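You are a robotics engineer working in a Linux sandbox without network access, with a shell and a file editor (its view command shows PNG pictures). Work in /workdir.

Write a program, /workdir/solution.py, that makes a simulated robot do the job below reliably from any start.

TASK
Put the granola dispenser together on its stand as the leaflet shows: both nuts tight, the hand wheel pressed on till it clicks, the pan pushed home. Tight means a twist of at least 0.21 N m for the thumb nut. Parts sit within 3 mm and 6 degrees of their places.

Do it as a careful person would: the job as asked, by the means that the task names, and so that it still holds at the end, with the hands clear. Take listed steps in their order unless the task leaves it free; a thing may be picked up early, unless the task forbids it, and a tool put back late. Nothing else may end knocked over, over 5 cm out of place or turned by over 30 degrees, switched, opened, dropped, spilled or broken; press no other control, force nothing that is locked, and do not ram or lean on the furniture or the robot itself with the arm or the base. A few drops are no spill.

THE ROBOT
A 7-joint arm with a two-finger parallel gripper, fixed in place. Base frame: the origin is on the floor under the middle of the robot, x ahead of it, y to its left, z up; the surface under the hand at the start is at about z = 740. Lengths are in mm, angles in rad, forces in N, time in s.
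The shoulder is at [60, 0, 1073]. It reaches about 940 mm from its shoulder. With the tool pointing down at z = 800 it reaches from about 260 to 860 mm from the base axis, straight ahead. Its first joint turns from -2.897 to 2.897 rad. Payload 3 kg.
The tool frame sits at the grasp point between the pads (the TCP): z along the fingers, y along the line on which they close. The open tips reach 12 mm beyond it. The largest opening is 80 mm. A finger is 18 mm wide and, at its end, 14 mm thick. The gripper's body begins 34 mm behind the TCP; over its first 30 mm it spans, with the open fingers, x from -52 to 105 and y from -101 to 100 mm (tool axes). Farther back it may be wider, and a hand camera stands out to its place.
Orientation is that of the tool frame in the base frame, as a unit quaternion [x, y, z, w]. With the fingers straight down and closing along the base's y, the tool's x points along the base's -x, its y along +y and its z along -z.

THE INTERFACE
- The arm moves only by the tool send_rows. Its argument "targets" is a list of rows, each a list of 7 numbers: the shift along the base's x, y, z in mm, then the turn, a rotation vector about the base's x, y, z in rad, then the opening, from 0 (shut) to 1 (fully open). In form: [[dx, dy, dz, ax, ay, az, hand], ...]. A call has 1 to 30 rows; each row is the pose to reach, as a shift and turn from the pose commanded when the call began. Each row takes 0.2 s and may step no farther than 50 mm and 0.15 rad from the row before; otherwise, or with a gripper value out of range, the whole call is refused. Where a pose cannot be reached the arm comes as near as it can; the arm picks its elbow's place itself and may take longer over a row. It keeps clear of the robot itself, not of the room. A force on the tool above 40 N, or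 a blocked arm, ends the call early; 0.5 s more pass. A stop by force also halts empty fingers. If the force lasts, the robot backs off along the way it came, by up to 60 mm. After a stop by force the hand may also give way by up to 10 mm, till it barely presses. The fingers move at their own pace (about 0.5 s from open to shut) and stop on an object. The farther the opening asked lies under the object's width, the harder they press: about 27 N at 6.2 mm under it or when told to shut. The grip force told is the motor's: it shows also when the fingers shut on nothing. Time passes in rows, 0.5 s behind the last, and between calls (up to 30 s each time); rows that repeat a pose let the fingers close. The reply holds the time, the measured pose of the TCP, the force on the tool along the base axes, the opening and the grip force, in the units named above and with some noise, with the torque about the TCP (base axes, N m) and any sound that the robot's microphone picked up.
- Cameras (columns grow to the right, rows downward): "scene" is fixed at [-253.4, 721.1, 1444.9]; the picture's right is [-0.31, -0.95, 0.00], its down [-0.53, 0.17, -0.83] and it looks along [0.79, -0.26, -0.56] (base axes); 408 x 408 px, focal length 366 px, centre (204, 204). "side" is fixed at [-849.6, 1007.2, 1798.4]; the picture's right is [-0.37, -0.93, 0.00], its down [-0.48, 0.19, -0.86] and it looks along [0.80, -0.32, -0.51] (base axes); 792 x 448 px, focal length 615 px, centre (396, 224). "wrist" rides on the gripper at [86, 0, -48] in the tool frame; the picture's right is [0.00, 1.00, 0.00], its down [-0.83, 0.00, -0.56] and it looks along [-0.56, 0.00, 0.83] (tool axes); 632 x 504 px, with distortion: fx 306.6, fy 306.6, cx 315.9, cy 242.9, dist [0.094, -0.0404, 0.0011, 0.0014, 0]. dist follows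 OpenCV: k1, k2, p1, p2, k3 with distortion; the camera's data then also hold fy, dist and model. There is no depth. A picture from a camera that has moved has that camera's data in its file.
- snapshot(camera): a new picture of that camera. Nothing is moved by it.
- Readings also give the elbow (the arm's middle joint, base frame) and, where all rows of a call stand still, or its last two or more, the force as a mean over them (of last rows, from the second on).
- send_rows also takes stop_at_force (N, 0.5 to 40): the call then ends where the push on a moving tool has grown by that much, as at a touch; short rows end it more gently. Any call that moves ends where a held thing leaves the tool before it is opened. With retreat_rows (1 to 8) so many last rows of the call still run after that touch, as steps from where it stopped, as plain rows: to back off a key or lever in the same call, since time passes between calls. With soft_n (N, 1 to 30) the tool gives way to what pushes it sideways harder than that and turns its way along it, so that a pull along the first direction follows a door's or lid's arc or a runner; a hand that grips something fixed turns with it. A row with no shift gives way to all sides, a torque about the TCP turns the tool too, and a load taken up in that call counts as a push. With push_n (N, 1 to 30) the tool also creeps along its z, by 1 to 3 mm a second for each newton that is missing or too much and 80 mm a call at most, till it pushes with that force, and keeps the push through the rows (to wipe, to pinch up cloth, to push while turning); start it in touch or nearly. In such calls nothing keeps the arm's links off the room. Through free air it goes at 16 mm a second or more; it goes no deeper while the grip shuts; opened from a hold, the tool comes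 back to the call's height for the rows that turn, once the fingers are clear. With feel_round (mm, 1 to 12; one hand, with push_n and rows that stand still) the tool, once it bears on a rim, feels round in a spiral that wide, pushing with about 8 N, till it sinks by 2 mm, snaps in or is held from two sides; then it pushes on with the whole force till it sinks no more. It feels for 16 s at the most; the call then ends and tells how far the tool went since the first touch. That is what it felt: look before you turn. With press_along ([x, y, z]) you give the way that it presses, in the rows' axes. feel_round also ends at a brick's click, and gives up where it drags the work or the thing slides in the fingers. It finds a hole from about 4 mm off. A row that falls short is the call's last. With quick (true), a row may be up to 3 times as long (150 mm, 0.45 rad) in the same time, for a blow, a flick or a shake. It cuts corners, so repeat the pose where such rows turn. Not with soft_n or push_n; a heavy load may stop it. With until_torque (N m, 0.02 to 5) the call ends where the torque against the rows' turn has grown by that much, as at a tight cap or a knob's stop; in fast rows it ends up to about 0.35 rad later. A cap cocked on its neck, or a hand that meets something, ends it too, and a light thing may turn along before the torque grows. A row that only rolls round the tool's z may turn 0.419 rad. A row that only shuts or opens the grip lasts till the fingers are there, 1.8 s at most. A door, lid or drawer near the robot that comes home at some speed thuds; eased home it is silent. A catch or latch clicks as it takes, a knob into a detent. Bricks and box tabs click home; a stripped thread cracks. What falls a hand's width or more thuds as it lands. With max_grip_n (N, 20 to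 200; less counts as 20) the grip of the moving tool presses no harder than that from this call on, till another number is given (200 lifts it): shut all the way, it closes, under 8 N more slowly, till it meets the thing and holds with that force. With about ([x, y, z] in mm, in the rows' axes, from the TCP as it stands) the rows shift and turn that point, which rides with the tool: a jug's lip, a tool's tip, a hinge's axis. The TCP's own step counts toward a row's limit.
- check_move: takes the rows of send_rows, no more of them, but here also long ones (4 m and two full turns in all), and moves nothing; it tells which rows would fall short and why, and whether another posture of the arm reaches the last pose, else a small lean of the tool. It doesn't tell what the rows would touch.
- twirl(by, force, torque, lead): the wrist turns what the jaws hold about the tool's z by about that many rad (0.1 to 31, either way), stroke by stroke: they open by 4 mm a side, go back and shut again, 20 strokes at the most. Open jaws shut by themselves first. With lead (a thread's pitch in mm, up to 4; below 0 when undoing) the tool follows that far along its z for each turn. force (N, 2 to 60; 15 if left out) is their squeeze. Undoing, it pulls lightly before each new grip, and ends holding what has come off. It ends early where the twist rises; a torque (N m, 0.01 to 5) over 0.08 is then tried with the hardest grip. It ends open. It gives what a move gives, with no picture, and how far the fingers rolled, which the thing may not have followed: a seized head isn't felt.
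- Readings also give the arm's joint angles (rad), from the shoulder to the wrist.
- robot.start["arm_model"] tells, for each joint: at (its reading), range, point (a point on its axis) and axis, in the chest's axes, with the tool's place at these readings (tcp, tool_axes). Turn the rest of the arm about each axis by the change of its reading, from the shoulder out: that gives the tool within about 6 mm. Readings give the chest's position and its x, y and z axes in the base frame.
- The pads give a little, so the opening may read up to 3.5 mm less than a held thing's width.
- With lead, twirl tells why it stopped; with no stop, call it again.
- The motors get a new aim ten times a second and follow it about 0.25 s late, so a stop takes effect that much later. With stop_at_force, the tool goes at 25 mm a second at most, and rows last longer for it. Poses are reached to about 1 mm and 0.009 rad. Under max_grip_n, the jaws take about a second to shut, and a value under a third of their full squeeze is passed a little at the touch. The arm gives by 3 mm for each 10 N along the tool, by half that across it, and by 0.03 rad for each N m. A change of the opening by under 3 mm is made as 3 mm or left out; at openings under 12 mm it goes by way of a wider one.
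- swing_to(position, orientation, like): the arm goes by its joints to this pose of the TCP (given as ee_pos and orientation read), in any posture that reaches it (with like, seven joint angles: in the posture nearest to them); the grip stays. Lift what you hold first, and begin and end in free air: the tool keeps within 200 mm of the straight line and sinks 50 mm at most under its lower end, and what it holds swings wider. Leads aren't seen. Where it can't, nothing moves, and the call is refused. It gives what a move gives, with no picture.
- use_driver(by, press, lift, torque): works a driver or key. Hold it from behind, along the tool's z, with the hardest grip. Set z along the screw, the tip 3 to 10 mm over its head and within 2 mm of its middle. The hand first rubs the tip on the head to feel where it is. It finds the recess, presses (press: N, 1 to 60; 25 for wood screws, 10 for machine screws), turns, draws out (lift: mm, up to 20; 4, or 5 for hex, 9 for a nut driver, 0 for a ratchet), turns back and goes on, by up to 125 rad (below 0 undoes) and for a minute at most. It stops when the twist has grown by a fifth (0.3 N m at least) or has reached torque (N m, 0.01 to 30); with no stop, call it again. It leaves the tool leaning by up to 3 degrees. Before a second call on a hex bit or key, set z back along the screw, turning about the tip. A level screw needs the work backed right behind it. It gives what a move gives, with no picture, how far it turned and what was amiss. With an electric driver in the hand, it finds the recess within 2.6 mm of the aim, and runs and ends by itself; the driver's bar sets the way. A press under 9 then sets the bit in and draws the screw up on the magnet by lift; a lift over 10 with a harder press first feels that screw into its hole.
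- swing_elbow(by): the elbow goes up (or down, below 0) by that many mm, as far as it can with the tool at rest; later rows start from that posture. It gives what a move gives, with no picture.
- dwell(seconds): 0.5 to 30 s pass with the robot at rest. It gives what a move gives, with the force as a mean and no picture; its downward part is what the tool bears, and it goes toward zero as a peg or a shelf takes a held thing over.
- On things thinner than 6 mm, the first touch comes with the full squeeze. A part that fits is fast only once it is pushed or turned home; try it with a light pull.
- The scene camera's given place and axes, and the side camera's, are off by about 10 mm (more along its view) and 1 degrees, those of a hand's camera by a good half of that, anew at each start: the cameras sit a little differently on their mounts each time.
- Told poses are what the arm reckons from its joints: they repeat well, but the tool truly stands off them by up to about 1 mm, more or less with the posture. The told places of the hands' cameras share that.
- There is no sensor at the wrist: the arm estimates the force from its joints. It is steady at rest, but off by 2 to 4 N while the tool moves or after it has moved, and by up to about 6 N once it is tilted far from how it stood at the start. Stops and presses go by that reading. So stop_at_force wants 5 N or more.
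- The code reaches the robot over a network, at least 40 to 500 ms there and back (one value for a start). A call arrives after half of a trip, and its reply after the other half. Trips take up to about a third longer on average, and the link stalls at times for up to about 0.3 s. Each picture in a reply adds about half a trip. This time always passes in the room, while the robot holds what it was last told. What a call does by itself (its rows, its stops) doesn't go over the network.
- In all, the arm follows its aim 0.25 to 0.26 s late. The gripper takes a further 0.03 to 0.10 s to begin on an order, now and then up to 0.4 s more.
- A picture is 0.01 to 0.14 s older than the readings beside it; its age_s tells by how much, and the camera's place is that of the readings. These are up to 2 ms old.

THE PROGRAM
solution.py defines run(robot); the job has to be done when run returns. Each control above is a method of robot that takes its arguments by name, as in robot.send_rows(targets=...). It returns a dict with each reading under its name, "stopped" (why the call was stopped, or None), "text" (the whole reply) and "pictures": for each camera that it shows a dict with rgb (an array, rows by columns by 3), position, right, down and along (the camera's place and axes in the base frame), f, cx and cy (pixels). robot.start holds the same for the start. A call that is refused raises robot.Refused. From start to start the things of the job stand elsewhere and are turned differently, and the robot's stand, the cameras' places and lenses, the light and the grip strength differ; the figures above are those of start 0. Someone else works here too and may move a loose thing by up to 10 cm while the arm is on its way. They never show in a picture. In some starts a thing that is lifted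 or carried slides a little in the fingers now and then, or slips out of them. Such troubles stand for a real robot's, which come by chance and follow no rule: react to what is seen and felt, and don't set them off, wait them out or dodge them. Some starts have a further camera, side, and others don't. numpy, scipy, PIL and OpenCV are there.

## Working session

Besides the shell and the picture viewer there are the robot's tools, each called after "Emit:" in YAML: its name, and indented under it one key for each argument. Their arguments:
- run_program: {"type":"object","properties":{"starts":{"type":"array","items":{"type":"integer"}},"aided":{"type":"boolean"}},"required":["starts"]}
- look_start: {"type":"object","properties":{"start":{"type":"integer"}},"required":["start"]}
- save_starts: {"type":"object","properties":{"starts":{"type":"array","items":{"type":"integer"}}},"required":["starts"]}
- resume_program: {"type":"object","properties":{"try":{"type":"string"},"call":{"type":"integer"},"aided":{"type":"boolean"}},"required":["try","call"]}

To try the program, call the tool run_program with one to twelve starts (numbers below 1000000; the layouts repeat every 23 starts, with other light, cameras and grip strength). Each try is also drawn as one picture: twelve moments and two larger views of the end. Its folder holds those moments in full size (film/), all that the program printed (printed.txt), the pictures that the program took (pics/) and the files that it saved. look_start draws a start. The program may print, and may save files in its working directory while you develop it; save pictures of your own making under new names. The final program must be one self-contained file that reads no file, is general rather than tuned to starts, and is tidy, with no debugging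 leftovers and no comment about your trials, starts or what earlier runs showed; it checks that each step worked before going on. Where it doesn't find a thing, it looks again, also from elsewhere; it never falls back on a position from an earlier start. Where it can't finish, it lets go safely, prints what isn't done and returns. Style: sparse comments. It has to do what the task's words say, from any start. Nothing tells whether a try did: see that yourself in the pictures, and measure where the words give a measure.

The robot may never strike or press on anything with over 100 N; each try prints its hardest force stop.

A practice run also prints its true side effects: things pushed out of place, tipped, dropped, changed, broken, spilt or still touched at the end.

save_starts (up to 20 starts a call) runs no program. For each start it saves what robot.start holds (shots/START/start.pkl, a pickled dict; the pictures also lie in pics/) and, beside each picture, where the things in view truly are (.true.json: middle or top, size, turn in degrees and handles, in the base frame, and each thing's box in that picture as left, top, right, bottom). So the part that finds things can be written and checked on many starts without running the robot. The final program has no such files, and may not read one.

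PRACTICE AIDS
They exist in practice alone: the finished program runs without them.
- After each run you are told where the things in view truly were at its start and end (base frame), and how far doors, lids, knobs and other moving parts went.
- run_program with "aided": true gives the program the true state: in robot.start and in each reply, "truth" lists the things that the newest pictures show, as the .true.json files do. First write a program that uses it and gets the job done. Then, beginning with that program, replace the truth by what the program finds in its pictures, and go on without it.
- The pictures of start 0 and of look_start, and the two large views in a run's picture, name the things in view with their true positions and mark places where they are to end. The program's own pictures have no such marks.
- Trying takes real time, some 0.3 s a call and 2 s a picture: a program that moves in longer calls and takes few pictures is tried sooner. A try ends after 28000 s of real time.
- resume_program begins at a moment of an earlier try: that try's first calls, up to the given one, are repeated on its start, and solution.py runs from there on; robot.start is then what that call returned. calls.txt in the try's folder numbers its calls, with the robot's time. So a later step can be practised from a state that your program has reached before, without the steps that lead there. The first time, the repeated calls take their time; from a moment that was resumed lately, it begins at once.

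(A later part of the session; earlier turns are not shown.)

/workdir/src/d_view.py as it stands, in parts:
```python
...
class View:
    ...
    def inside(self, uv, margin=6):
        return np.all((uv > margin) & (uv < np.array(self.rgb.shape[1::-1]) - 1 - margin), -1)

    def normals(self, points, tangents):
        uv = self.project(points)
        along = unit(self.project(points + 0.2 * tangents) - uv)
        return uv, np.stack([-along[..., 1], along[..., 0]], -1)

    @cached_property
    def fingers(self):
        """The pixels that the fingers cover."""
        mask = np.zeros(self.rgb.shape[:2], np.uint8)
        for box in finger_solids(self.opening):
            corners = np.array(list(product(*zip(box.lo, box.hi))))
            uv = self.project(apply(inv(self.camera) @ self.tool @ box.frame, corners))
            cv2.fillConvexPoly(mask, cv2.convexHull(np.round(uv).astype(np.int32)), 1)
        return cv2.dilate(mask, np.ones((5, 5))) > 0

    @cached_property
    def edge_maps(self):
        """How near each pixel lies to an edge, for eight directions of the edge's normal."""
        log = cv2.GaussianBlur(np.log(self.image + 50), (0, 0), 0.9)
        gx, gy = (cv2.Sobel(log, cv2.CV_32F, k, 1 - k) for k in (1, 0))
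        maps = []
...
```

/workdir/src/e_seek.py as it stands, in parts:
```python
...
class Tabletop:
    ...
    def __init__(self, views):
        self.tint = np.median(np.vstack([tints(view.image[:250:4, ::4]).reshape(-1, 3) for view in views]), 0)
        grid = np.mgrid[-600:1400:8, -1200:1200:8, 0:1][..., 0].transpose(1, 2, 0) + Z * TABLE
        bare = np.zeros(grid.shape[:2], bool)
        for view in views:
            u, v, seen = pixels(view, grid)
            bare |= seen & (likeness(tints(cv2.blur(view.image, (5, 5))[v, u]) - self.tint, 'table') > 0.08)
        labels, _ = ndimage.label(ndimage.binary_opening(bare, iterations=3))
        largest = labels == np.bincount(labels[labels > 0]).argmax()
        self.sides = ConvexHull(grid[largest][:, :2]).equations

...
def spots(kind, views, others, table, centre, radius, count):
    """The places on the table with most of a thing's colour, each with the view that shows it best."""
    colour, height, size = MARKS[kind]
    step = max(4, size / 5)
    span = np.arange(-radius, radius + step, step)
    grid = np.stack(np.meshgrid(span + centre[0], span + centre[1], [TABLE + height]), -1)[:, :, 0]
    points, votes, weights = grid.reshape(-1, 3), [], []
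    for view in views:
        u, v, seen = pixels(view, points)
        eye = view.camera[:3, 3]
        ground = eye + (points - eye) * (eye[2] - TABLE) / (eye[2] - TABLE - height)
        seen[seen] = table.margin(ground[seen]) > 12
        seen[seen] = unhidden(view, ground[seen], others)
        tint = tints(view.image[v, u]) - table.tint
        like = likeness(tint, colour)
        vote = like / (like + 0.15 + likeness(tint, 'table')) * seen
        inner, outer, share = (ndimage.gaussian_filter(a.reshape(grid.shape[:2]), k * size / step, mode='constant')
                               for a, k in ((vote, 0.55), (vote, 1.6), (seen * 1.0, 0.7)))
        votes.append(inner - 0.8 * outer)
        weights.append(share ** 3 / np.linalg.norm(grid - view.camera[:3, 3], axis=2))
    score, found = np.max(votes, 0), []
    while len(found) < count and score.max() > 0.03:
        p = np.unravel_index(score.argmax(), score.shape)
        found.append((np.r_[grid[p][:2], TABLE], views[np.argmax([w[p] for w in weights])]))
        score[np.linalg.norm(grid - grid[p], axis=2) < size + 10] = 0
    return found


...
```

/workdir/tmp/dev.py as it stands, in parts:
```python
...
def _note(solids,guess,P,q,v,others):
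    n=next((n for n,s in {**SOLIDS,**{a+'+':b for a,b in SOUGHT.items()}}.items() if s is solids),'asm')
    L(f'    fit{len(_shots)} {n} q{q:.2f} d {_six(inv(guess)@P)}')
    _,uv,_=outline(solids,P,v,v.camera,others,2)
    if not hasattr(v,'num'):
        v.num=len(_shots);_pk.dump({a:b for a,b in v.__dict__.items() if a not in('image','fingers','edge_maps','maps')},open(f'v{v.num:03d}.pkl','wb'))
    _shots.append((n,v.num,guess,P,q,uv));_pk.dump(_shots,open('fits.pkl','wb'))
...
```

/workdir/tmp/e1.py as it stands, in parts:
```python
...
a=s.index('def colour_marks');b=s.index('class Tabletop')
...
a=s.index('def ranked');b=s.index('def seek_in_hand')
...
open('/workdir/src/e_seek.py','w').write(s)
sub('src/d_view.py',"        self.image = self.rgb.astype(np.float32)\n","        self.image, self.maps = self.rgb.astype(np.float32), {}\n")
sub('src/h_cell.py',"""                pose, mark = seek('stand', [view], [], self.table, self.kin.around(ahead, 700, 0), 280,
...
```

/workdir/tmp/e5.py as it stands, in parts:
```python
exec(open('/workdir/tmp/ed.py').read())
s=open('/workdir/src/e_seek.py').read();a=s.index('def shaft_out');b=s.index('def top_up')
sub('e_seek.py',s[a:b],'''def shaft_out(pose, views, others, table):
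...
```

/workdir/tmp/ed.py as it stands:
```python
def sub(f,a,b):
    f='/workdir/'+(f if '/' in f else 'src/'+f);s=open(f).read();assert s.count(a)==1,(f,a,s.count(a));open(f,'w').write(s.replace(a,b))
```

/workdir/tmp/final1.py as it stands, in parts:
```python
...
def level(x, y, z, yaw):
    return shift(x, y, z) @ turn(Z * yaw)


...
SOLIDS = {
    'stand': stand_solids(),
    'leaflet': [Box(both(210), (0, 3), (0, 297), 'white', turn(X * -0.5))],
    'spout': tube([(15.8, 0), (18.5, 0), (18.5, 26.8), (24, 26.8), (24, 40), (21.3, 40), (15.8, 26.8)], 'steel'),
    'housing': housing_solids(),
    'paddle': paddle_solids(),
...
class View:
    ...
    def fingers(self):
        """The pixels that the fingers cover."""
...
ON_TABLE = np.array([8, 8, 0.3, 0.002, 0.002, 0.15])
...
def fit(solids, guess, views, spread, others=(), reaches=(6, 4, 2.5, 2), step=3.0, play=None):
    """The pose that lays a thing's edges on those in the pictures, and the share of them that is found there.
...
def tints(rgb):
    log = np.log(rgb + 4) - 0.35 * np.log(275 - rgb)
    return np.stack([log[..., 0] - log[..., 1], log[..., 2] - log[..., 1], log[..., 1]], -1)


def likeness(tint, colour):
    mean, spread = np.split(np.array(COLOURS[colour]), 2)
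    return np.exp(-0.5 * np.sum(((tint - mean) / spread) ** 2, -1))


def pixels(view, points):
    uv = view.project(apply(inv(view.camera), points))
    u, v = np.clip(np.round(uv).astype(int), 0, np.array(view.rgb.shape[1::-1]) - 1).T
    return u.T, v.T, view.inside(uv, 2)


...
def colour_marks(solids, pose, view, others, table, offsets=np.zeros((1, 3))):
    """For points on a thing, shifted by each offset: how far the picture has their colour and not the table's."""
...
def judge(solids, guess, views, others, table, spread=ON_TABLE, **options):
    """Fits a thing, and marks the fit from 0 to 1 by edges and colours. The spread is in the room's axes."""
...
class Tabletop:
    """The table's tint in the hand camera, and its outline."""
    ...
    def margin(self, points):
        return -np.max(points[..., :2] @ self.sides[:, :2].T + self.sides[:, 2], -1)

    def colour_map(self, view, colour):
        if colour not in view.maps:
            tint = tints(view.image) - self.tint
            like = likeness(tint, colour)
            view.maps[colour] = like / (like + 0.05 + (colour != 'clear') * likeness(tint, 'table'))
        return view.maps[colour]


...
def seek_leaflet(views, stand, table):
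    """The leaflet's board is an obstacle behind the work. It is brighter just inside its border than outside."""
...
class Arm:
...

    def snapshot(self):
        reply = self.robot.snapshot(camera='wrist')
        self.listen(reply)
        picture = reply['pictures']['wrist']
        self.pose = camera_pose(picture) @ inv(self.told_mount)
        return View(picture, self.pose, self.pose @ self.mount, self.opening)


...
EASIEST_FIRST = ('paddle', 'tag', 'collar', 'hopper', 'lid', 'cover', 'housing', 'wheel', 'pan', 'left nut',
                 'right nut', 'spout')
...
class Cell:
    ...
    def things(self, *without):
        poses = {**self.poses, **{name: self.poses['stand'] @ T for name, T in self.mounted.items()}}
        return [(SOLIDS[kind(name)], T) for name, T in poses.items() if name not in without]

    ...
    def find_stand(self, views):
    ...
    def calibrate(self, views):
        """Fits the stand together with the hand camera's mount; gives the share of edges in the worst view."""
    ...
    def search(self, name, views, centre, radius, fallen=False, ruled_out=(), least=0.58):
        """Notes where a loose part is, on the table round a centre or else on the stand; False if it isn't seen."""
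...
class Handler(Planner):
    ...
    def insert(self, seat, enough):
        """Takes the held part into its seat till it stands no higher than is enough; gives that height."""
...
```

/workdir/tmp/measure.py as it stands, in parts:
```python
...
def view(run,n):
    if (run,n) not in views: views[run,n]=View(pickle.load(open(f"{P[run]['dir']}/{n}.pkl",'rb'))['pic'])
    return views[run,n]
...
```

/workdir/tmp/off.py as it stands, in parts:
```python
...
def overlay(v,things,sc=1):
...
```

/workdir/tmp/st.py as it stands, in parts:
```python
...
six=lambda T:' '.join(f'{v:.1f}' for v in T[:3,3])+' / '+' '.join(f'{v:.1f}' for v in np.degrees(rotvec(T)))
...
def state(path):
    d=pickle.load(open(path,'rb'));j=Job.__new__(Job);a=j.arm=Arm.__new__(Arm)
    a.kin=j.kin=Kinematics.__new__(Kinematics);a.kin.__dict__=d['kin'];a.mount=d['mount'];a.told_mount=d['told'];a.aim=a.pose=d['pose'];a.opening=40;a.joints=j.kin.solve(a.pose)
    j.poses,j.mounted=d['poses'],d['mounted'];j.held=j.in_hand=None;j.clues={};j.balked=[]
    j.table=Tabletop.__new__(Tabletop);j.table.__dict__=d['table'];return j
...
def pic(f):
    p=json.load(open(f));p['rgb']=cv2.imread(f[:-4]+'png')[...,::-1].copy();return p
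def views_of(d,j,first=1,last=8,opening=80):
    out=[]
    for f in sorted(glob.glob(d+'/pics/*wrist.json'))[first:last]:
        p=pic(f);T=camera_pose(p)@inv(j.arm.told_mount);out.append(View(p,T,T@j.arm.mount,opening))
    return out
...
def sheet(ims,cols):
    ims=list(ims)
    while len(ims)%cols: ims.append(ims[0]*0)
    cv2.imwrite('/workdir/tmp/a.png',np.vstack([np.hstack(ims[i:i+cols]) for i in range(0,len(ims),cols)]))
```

View /workdir/tmp/a.png

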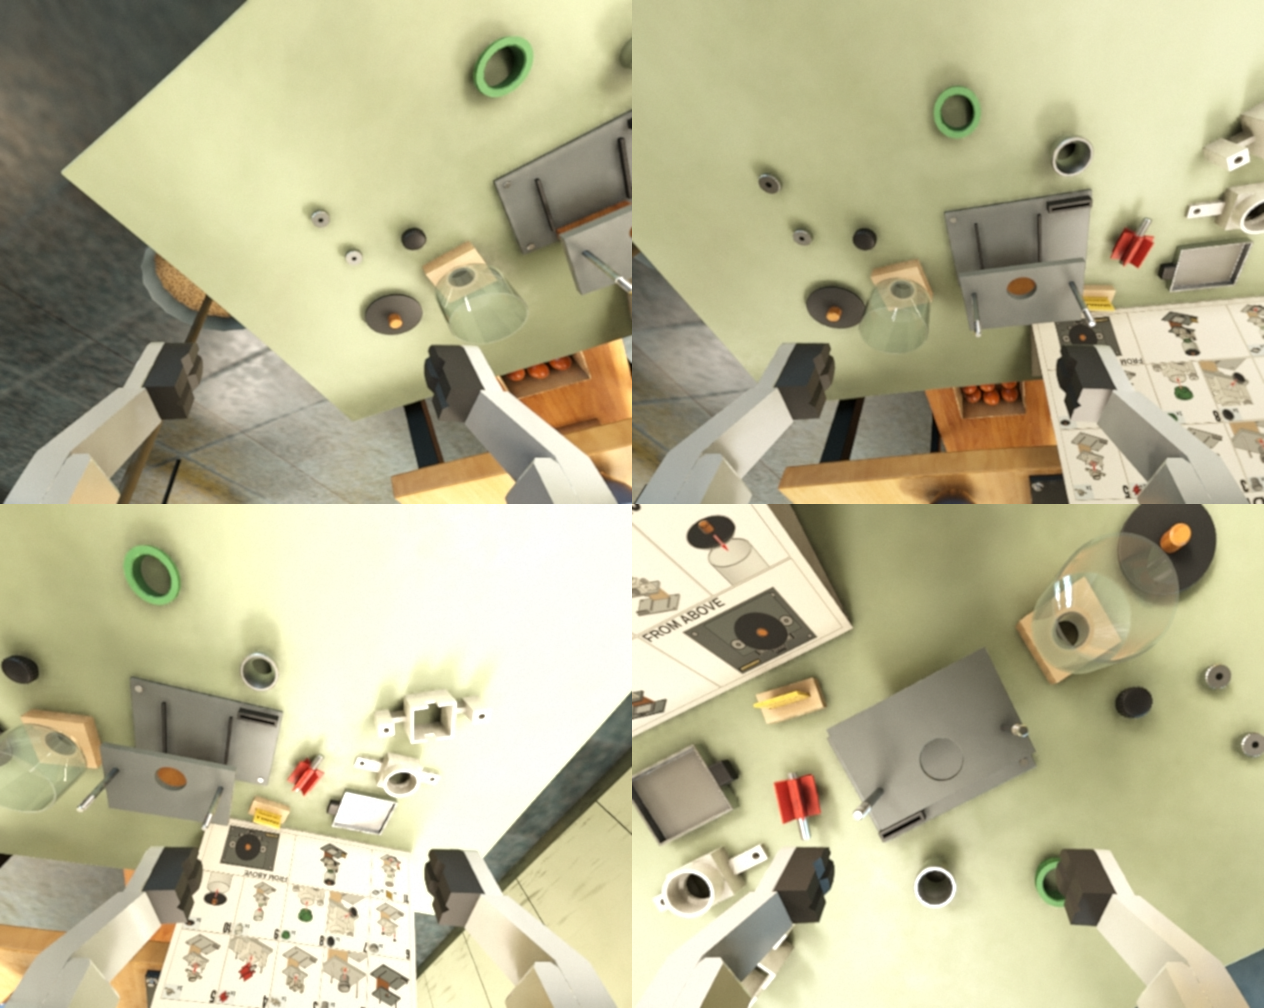

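```bash
cd /workdir; cat tmp/off.py; cat > tmp/replay.py <<'EOF'
exec(open('/workdir/tmp/st.py').read())
def survey_of(d):
    """A job with the stand calibrated from a run's first pictures."""
    j=state('/workdir/runs/030_start79/state_survey.pkl');j.poses={};j.mounted={}
    j.arm.mount=j.arm.told_mount
    vs=views_of(d,j,1,8);j.find_stand(vs[:3]);j.poses['leaflet']=seek_leaflet(vs[:3],j.poses['stand'],j.table)
    j.calibrate(vs);j.poses['leaflet']=seek_leaflet(vs,j.poses['stand'],j.table)
    return j,vs
EOF
cat > tmp/q1.py <<'EOF'
exec(open('/workdir/tmp/replay.py').read())
j,vs=survey_of('/workdir/runs/036_start108');print(six(j.poses['stand']),j.table.tint)
H=level(243,614,740,np.radians(-21));print('margin',j.table.margin(H[:3,3]),j.table.margin(np.array([323,699,0])))
for n in EASIEST_FIRST: print(n,j.search(n,vs[:3],j.poses['stand'][:3,3],520),six(j.poses[n]) if n in j.poses else '')
S=SOLIDS['housing'];o=j.things('housing')
for v in vs[1:3]:
    P,q=fit(S,H,[v],ON_TABLE,o);print(q,six(P),colour_marks(S,P,v,o,j.table).mean())
print(judge(S,H,vs[:3],o,j.table)[1])
ims=[]
for c in ('white',):
    ims+= [vs[2].rgb[...,::-1],cv2.cvtColor((j.table.colour_map(vs[2],c)*255).astype(np.uint8),cv2.COLOR_GRAY2BGR)]
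ims+=[cv2.cvtColor((likeness(tints(v.image)-j.table.tint,'table')**.3*255).astype(np.uint8),cv2.COLOR_GRAY2BGR) for v in vs[1:3]]
sheet(ims,2)
EOF
time python3 tmp/q1.py
```

```text
import pickle,glob,time,json,sys
for f in sorted(glob.glob('/workdir/src/[a-z]_*.py')): exec(compile(open(f).read(),f,'exec'))
NAMES={'steel spout':'spout','wheel housing':'housing','housing cover':'cover','paddle wheel':'paddle','sealing collar':'collar','clear hopper':'hopper','hopper lid':'lid','spill pan':'pan','granola name tag':'tag','thumb nut':'nut','black hand wheel':'wheel','draining block':'drainer','card block':'block'}
def truth_poses(tr):
    out={}
    for t in tr:
        n=NAMES.get(t['name'])
        if not n: continue
        T=level(t['centre'][0],t['centre'][1],t['foot_top_z'][0],np.radians(t['yaw']))
        if n in('paddle','pan'): T=T@shift(y=10.3)
        if n in out: n+='2'
        out[n]=T
    if 'hopper' in out: out['drainer']=shift(z=-3)@out['hopper']
    if 'tag' in out: out['block']=shift(z=-4)@out['tag']
    return out
def survey(s):
    o,m=pickle.load(open(f'/workdir/runs/007_start{s}/survey.pkl','rb'))
    vs=[View(p,camera_pose(p)@inv(m),camera_pose(p),80) for p,_ in o]
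    tr=json.load(open(glob.glob(f'/workdir/shots/{s}/pics/*side*.true.json')[0] if glob.glob(f'/workdir/shots/{s}/pics/*side*.true.json') else glob.glob(f'/workdir/shots/{s}/pics/*scene*.true.json')[0]))['things']
    return vs,truth_poses(tr)
STARTS=(0,2,3,5,6,7,10,13,16,17,21,22)
def moved(solids,T):
    import copy
    out=[]
    for s in solids:
        c=copy.copy(s);c.frame=T@s.frame;out.append(c)
    return out
def overlay(v,things,sc=1):
    im=cv2.resize(v.rgb[...,::-1],None,fx=sc,fy=sc,interpolation=cv2.INTER_CUBIC).copy()
    for i,(s,T) in enumerate(things):
        _,uv,_=outline(s,T,v,v.camera,things[:i]+things[i+1:],3 if sc==1 else 2)
        for u in ((uv+.5)*sc).astype(int):
            if sc>1: cv2.circle(im,tuple(map(int,u)),1,(255,0,255),-1)
            else: im[u[1],u[0]]=(255,0,255)
    return im[::-1,::-1]
568.3 471.0 740.0 / 0.2 0.0 -44.8 [ 0.        -0.4319377  3.8750305]
margin -39.192028454006106 -40.599999999999966
paddle True 457.9 619.8 739.7 / -0.0 0.0 -62.9
tag True 566.4 663.2 744.0 / 0.0 -0.0 -54.3
collar True 453.0 281.9 740.0 / 0.0 -0.0 0.0
hopper True 743.1 372.9 743.0 / 0.0 -0.0 50.9
lid True 864.5 299.7 740.1 / -0.0 -0.1 0.0
cover False 
housing False 
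wheel True 690.4 272.2 740.0 / -0.0 0.0 -0.0
pan False 
left nut True 684.9 121.8 740.0 / 0.0 -0.0 -0.0
right nut True 746.2 190.9 740.0 / 0.0 -0.0 0.0
spout True 409.8 429.2 740.0 / -0.0 0.0 0.0
0.7040816326530612 241.8 614.0 740.0 / 0.0 -0.0 -21.5 0.7515914201763315
0.5895061728395061 241.5 614.3 740.0 / -0.0 -0.0 -21.0 0.5243369966890348
0.6103117505995204
real	0m25.716s
user	0m26.778s
sys	0m0.196s
```

View /workdir/tmp/a.png

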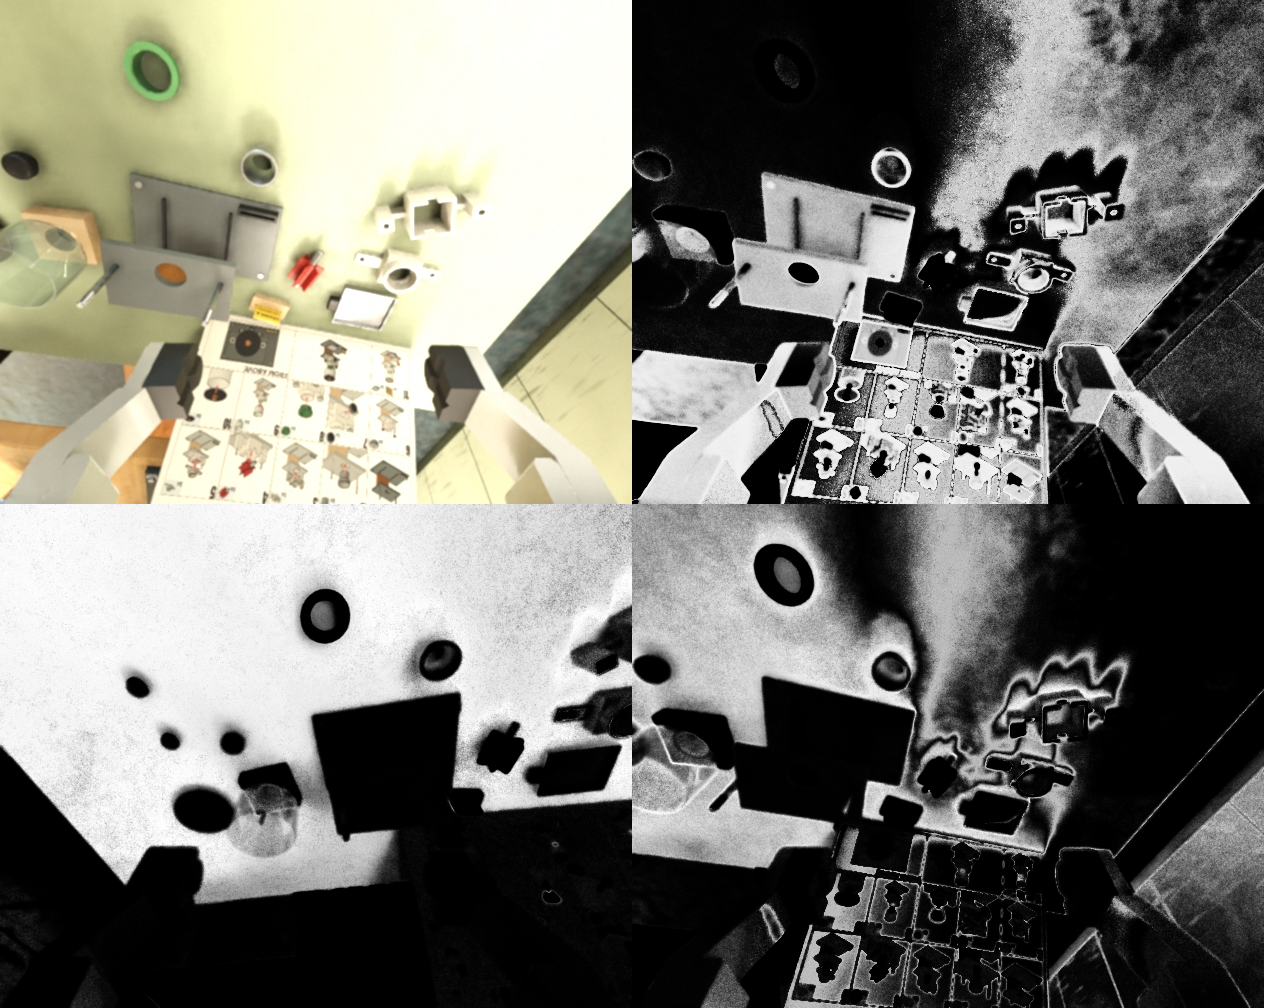

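```bash
cd /workdir; cat > tmp/q2.py <<'EOF'
exec(open('/workdir/tmp/st.py').read())
j=state('/workdir/runs/030_start79/state_survey.pkl');j.arm.mount=j.arm.told_mount
vs=views_of('/workdir/runs/036_start108',j,0,60);ims=[]
for i,v in enumerate(vs):
    u,w,s=pixels(v,np.array([[243,614,760.]]))
    if s[0] and not v.fingers[w[0],u[0]]:
        im=cv2.resize(v.rgb[...,::-1],(316,252));cv2.putText(im,f'{i} {np.median(v.rgb[...,1]):.0f}',(5,20),0,.6,(255,0,0),2);ims.append(im)
sheet(ims[:16],4)
for d in sorted(glob.glob('/workdir/runs/03[06]_*')+glob.glob('/workdir/runs/02[68]_*')):
    r=[(cv2.imread(f)[:330].max(2)>=250).mean() for f in sorted(glob.glob(d+'/pics/*wrist.png'))[1:]]
    print(d[-12:],np.round(r[:3],2),'max %.2f'%max(r),end=' | ')
EOF
python3 tmp/q2.py
```

```text
/026_start52 [0. 0. 0.] max 0.01 | /026_start54 [0. 0. 0.] max 0.00 | /026_start55 [0. 0. 0.] max 0.06 | /026_start56 [0. 0. 0.] max 0.05 | /026_start57 [0. 0. 0.] max 0.01 | /026_start58 [0. 0. 0.] max 0.00 | /026_start59 [0.   0.   0.01] max 0.01 | /026_start60 [0. 0. 0.] max 0.01 | /026_start61 [0. 0. 0.] max 0.02 | /026_start62 [0. 0. 0.] max 0.03 | /026_start63 [0. 0. 0.] max 0.01 | /026_start76 [0. 0. 0.] max 0.01 | /028_start54 [0. 0. 0.] max 0.00 | /028_start56 [0. 0. 0.] max 0.05 | /028_start58 [0. 0. 0.] max 0.00 | /028_start69 [0. 0. 0.] max 0.01 | /028_start70 [0. 0. 0.] max 0.01 | /028_start71 [0.   0.   0.01] max 0.03 | /028_start72 [0. 0. 0.] max 0.03 | /028_start73 [0. 0. 0.] max 0.01 | /028_start74 [0. 0. 0.] max 0.06 | /028_start75 [0. 0. 0.] max 0.00 | /030_start69 [0. 0. 0.] max 0.01 | /030_start72 [0. 0. 0.] max 0.01 | /030_start77 [0. 0. 0.] max 0.05 | /030_start78 [0. 0. 0.] max 0.04 | /030_start79 [0.   0.   0.01] max 0.07 | /030_start80 [0. 0. 0.] max 0.01 | /030_start81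 [0. 0. 0.] max 0.01 | /030_start82 [0. 0. 0.] max 0.02 | /030_start83 [0. 0. 0.] max 0.03 | /030_start84 [0. 0. 0.] max 0.04 | 036_start100 [0.   0.01 0.01] max 0.04 | 036_start101 [0. 0. 0.] max 0.02 | 036_start102 [0. 0. 0.] max 0.01 | 036_start103 [0. 0. 0.] max 0.11 | 036_start104 [0. 0. 0.] max 0.04 | 036_start105 [0.   0.   0.01] max 0.03 | 036_start106 [0. 0. 0.] max 0.01 | 036_start107 [0. 0. 0.] max 0.03 | 036_start108 [0.   0.   0.49] max 0.56 | 036_start109 [0. 0. 0.] max 0.03 | 036_start110 [0. 0. 0.] max 0.01 | 036_start111 [0. 0. 0.] max 0.02 | 
```

View /workdir/tmp/a.png

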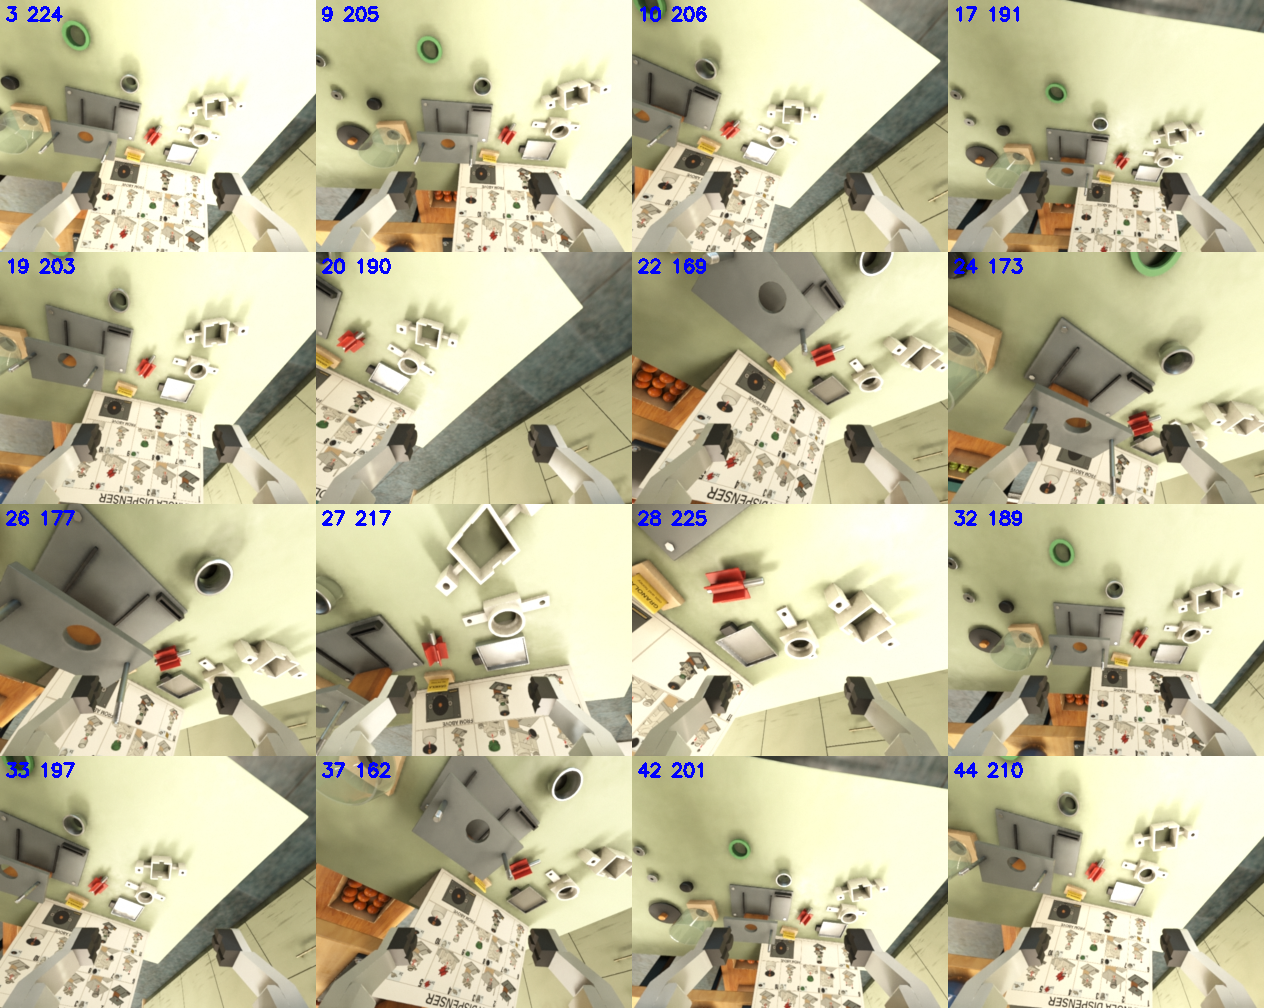

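```bash
cd /workdir; cat > tmp/q3.py <<'EOF'
exec(open('/workdir/tmp/st.py').read())
j=state('/workdir/runs/030_start79/state_survey.pkl');j.arm.mount=j.arm.told_mount
ims=[]
for d in sorted(glob.glob('/workdir/runs/03[06]_*')+glob.glob('/workdir/runs/026_*')+glob.glob('/workdir/runs/028_start7*')):
    vs=views_of(d,j,1,4);t=Tabletop(vs)
    g=np.mgrid[-300:1300:10,-600:1300:10].transpose(1,2,0)*1.
    im=np.full(g.shape[:2]+(3,),40,np.uint8)
    P=np.dstack([g,np.full(g.shape[:2],740.)])
    for v in vs:
        u,w,s=pixels(v,P);s&=~v.fingers[w,u];im[s]=v.rgb[w,u][s][:,::-1]
    m=t.margin(g);im[np.abs(m)<7]=(0,0,255);im=np.ascontiguousarray(im[::-1,::-1])
    cv2.putText(im,d.split('start')[1],(2,14),0,.5,(255,255,0),1);ims.append(im)
sheet(ims,7)
EOF
python3 tmp/q3.py
```

```text
(no output)
```

View /workdir/tmp/a.png

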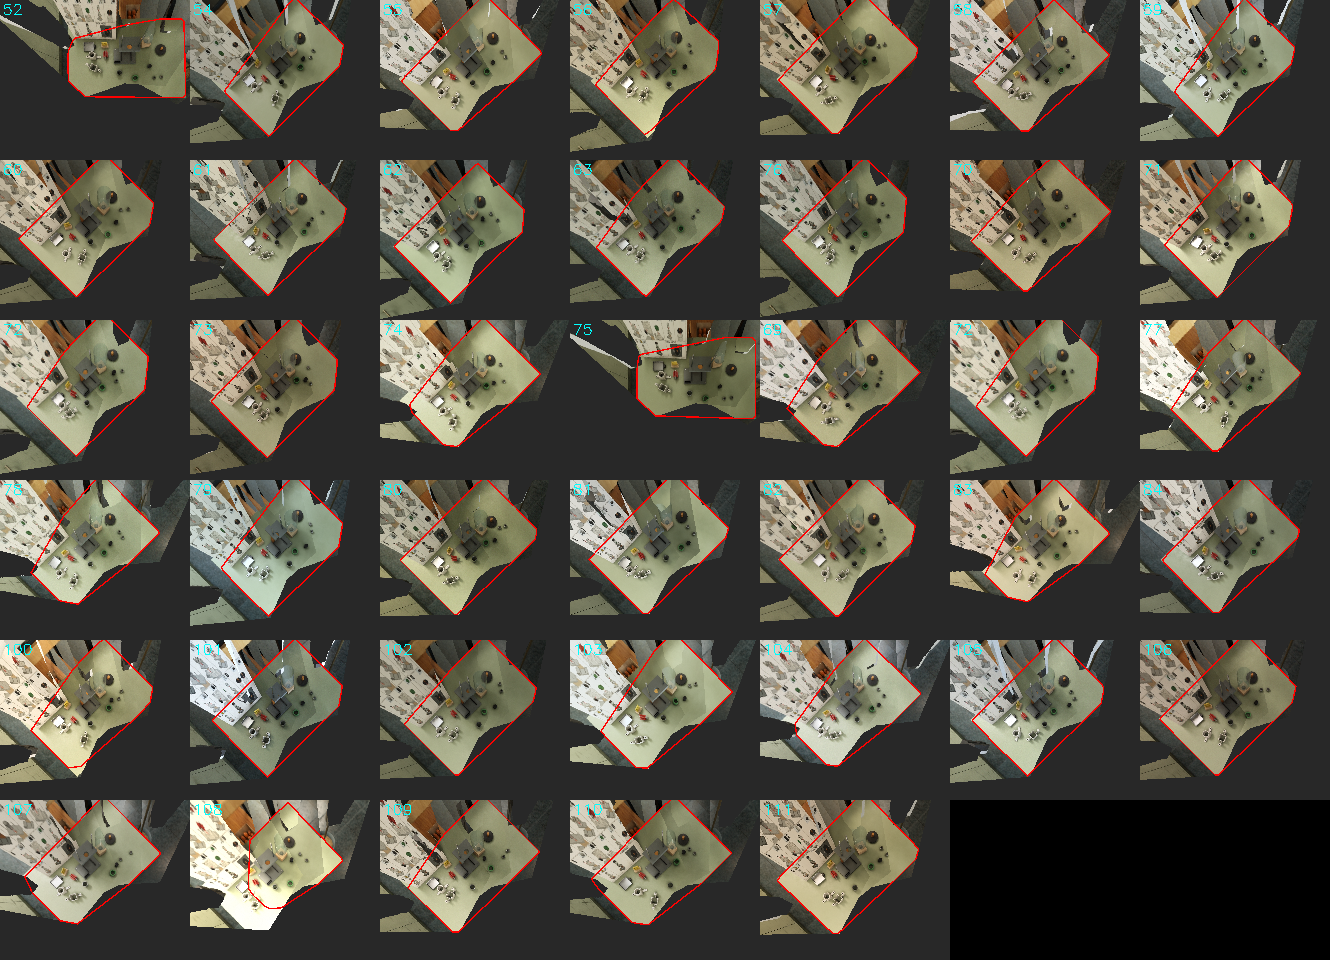

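```bash
cd /workdir; python3 - <<'EOF'
import sys; sys.path.insert(0,'tmp')
from ed import sub
sub('d_view.py','''    @cached_property
    def edge_maps(self):''','''    @cached_property
    def glare(self):
        """The wide patches that are too bright to have a colour. They count as bare table."""
        bright = (cv2.blur(self.image, (3, 3)).max(2) > 244).astype(np.uint8)
        return cv2.morphologyEx(bright, cv2.MORPH_OPEN, cv2.getStructuringElement(cv2.MORPH_ELLIPSE, (45, 45))) > 0

    @cached_property
    def edge_maps(self):''')
sub('e_seek.py','''        self.tint = np.median(np.vstack([tints(view.image[:250:4, ::4]).reshape(-1, 3) for view in views]), 0)
''','''        self.tint = np.median(np.vstack([tints(view.image[:250][~view.glare[:250]]) for view in views]), 0)
''')
sub('e_seek.py','''            bare |= seen & (likeness(tints(cv2.blur(view.image, (5, 5))[v, u]) - self.tint, 'table') > 0.08)
''','''            like = likeness(tints(cv2.blur(view.image, (5, 5))[v, u]) - self.tint, 'table')
            bare |= seen & ((like > 0.08) | view.glare[v, u])
''')
sub('e_seek.py','''        vote = like / (like + 0.15 + likeness(tint, 'table')) * seen
''','''        vote = like / (like + 0.15 + likeness(tint, 'table')) * (seen & ~view.glare[v, u])
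''')
EOF
sed -i "s/'edge_maps','maps'/'edge_maps','maps','glare'/" tmp/dev.py
cat > tmp/q1.py <<'EOF'
exec(open('/workdir/tmp/replay.py').read())
j,vs=survey_of('/workdir/runs/036_start108');print(six(j.poses['stand']),j.table.tint,six(j.poses['leaflet']))
H=level(243,614,740,np.radians(-21));print('margin',j.table.margin(H[:3,3]),j.table.margin(np.array([323,699,0])))
_s=seek
def seek(*a):
    r=_s(*a);print('   ',a[0],round(r[1],2),[p[:2].round().tolist() for p,_ in a[4][:5]]);return r
for n in 2*EASIEST_FIRST:
    if n not in j.poses: print(n,j.search(n,vs[:3],j.poses['stand'][:3,3],520),six(j.poses[n]) if n in j.poses else '')
v=vs[2];im=overlay(v,j.things())[::-1,::-1].copy();im[v.glare]=im[v.glare]*[1,.8,.8]
sheet([im],1)
EOF
python3 tmp/q1.py
```

```text
568.3 471.0 740.0 / 0.2 0.0 -44.8 [ 0.00918794 -0.44069195  3.7315207 ] 528.6 770.4 741.4 / 0.3 -0.1 -45.9
margin 245.8431269670216 237.53471994541292
    paddle 0.71 [[456.0, 615.0], [468.0, 643.0], [444.0, 587.0], [484.0, 603.0], [428.0, 627.0]]
paddle True 457.9 619.8 739.7 / -0.0 0.0 -63.1
    block 0.74 [[564.0, 667.0], [576.0, 639.0], [552.0, 695.0], [596.0, 663.0], [696.0, 355.0]]
tag True 566.4 663.2 744.0 / 0.0 -0.0 -54.4
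    collar 0.78 [[454.0, 299.0], [464.0, 263.0], [428.0, 273.0], [490.0, 289.0]]
collar True 453.0 281.8 740.0 / 0.0 -0.0 0.0
    drainer 0.74 [[711.0, 361.0], [740.0, 325.0], [732.0, 405.0], [682.0, 397.0], [768.0, 361.0]]
hopper True 743.1 372.9 743.0 / 0.0 -0.0 50.9
    lid 0.81 [[849.0, 293.0], [885.0, 338.0], [696.0, 275.0], [903.0, 275.0], [750.0, 689.0]]
lid True 864.5 299.7 740.1 / -0.0 -0.1 0.0
    cover 0.57 [[413.0, 741.0], [337.0, 673.0], [292.0, 589.0], [246.0, 627.0], [322.0, 719.0]]
cover False 
    housing 0.61 [[410.0, 732.0], [334.0, 665.0], [284.0, 581.0], [242.0, 623.0], [359.0, 715.0]]
housing True 241.5 614.2 740.0 / -0.0 -0.0 -21.1
    wheel 0.79 [[688.0, 271.0], [680.0, 123.0], [452.0, 699.0], [404.0, 447.0], [412.0, 795.0]]
wheel True 690.4 272.2 740.0 / -0.0 0.0 -0.0
    pan 0.66 [[416.0, 775.0], [448.0, 735.0], [336.0, 687.0], [424.0, 439.0], [376.0, 743.0]]
pan True 415.7 757.7 740.2 / -0.2 0.0 45.0
    nut 0.73 [[684.0, 123.0], [744.0, 191.0], [336.0, 735.0], [368.0, 643.0], [436.0, 427.0]]
left nut True 684.9 121.8 740.0 / 0.0 -0.0 -0.0
    nut 0.79 [[744.0, 191.0], [336.0, 735.0], [368.0, 643.0], [436.0, 427.0], [404.0, 423.0]]
right nut True 746.2 190.9 740.0 / 0.0 -0.0 0.0
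    spout 0.73 [[330.0, 655.0], [330.0, 708.0], [414.0, 426.0], [352.0, 681.0], [356.0, 633.0]]
spout True 409.8 429.2 740.0 / -0.0 0.0 0.0
    cover 0.56 [[337.0, 673.0], [322.0, 719.0], [489.0, 582.0], [368.0, 635.0], [520.0, 620.0]]
cover False 
```

View /workdir/tmp/a.png

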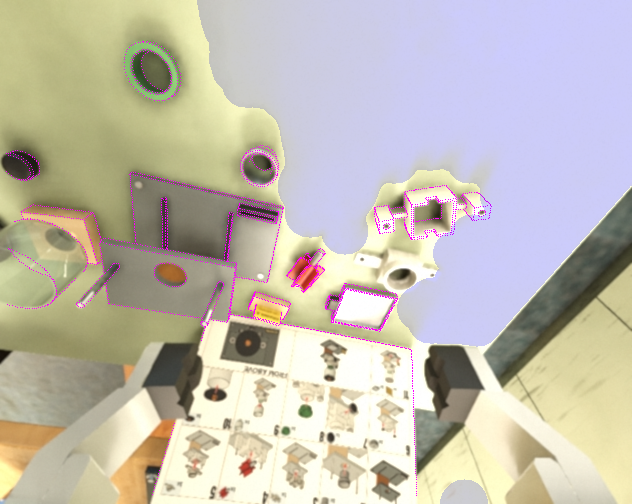

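```bash
cd /workdir; cat > tmp/q4.py <<'EOF'
exec(open('/workdir/tmp/replay.py').read())
j,vs=survey_of('/workdir/runs/036_start108')
al=views_of('/workdir/runs/036_start108',j,0,60)
T={'housing':level(241.5,614.2,740,np.radians(-21.1)),'cover':level(322,699,740,np.radians(-46)),'pan':level(415.7,757.7,740,np.radians(45))}
o0=outline
def o1(solids,pose,view,camera,others,step):
    p,uv,n=o0(solids,pose,view,camera,others,step)
    if 'cl' not in view.maps: view.maps['cl']=cv2.erode((cv2.blur(view.image,(3,3)).min(2)>K).astype(np.uint8),np.ones((3,3)))>0
    k=~view.maps['cl'][tuple(np.round(uv).astype(int).T[::-1])]
    return p[k],uv[k],n[k]
for n in T:
  for i in (3,9,10,19,20,27,28):
    r=[]
    for outline,K in ((o0,0),(o1,235),(o1,220)):
        al[i].maps.pop('cl',0)
        r.append(round(judge(SOLIDS[n],T[n],[al[i]],[(SOLIDS[m],T[m]) for m in T if m!=n],j.table,step=2.5)[1],2))
    print(n,i,*r)
EOF
python3 tmp/q4.py
```

```text
housing 3 0.55 0.61 0.68
housing 9 0.66 0.69 0.75
housing 10 0.72 0.71 0.75
housing 19 0.69 0.71 0.75
housing 20 0.7 0.7 0.73
housing 27 0.76 0.77 0.78
housing 28 0.67 0.68 0.76
cover 3 0.48 0.51 0.61
cover 9 0.56 0.59 0.6
cover 10 0.49 0.51 0.54
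cover 19 0.58 0.61 0.62
cover 20 0.55 0.56 0.58
cover 27 0.78 0.8 0.81
cover 28 0.58 0.6 0.64
pan 3 0.73 0.73 0.73
pan 9 0.64 0.64 0.64
pan 10 0.74 0.74 0.74
pan 19 0.64 0.64 0.64
pan 20 0.74 0.74 0.73
pan 27 0.74 0.74 0.74
pan 28 0.55 0.55 0.55
```

```bash
cd /workdir; awk '$2>255 && $2<330' runs/036_start109/calls.txt | tr '\n' ';'; cat > tmp/q5.py <<'EOF'
exec(open('/workdir/tmp/st.py').read())
d='/workdir/runs/036_start109';fs=sorted(glob.glob(d+'/pics/*wrist.json'))[1:]
ts=[float(l.split()[1]) for l in open(d+'/calls.txt') if 'snapshot' in l];ims=[]
for f,t in zip(fs,ts):
    if 250<t<345:
        p=pic(f);im=cv2.resize(p['rgb'][...,::-1],(420,336));cv2.putText(im,f'{t} {np.round(p["position"])}',(5,20),0,.6,(255,0,0),2);ims.append(im)
sheet(ims[:9],3)
EOF
python3 tmp/q5.py
```

```text
121 256.2 s send_rows;122 257.8 s send_rows;123 261.0 s send_rows;124 262.3 s send_rows;125 263.7 s send_rows;126 265.5 s send_rows;127 269.3 s send_rows;128 271.8 s send_rows;129 271.9 s snapshot;130 274.9 s send_rows;131 276.3 s swing_to;132 276.4 s snapshot;133 279.9 s send_rows;134 279.9 s snapshot;135 291.9 s send_rows;136 293.4 s swing_to;137 293.5 s snapshot;138 300.6 s send_rows;139 300.7 s snapshot;140 307.6 s send_rows;141 307.7 s snapshot;142 314.6 s send_rows;143 314.7 s snapshot;144 316.9 s send_rows;145 317.0 s snapshot;146 319.2 s send_rows;147 320.9 s swing_to;148 320.9 s snapshot;149 325.7 s send_rows;150 325.8 s snapshot;151 329.3 s send_rows;152 329.3 s snapshot;
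```

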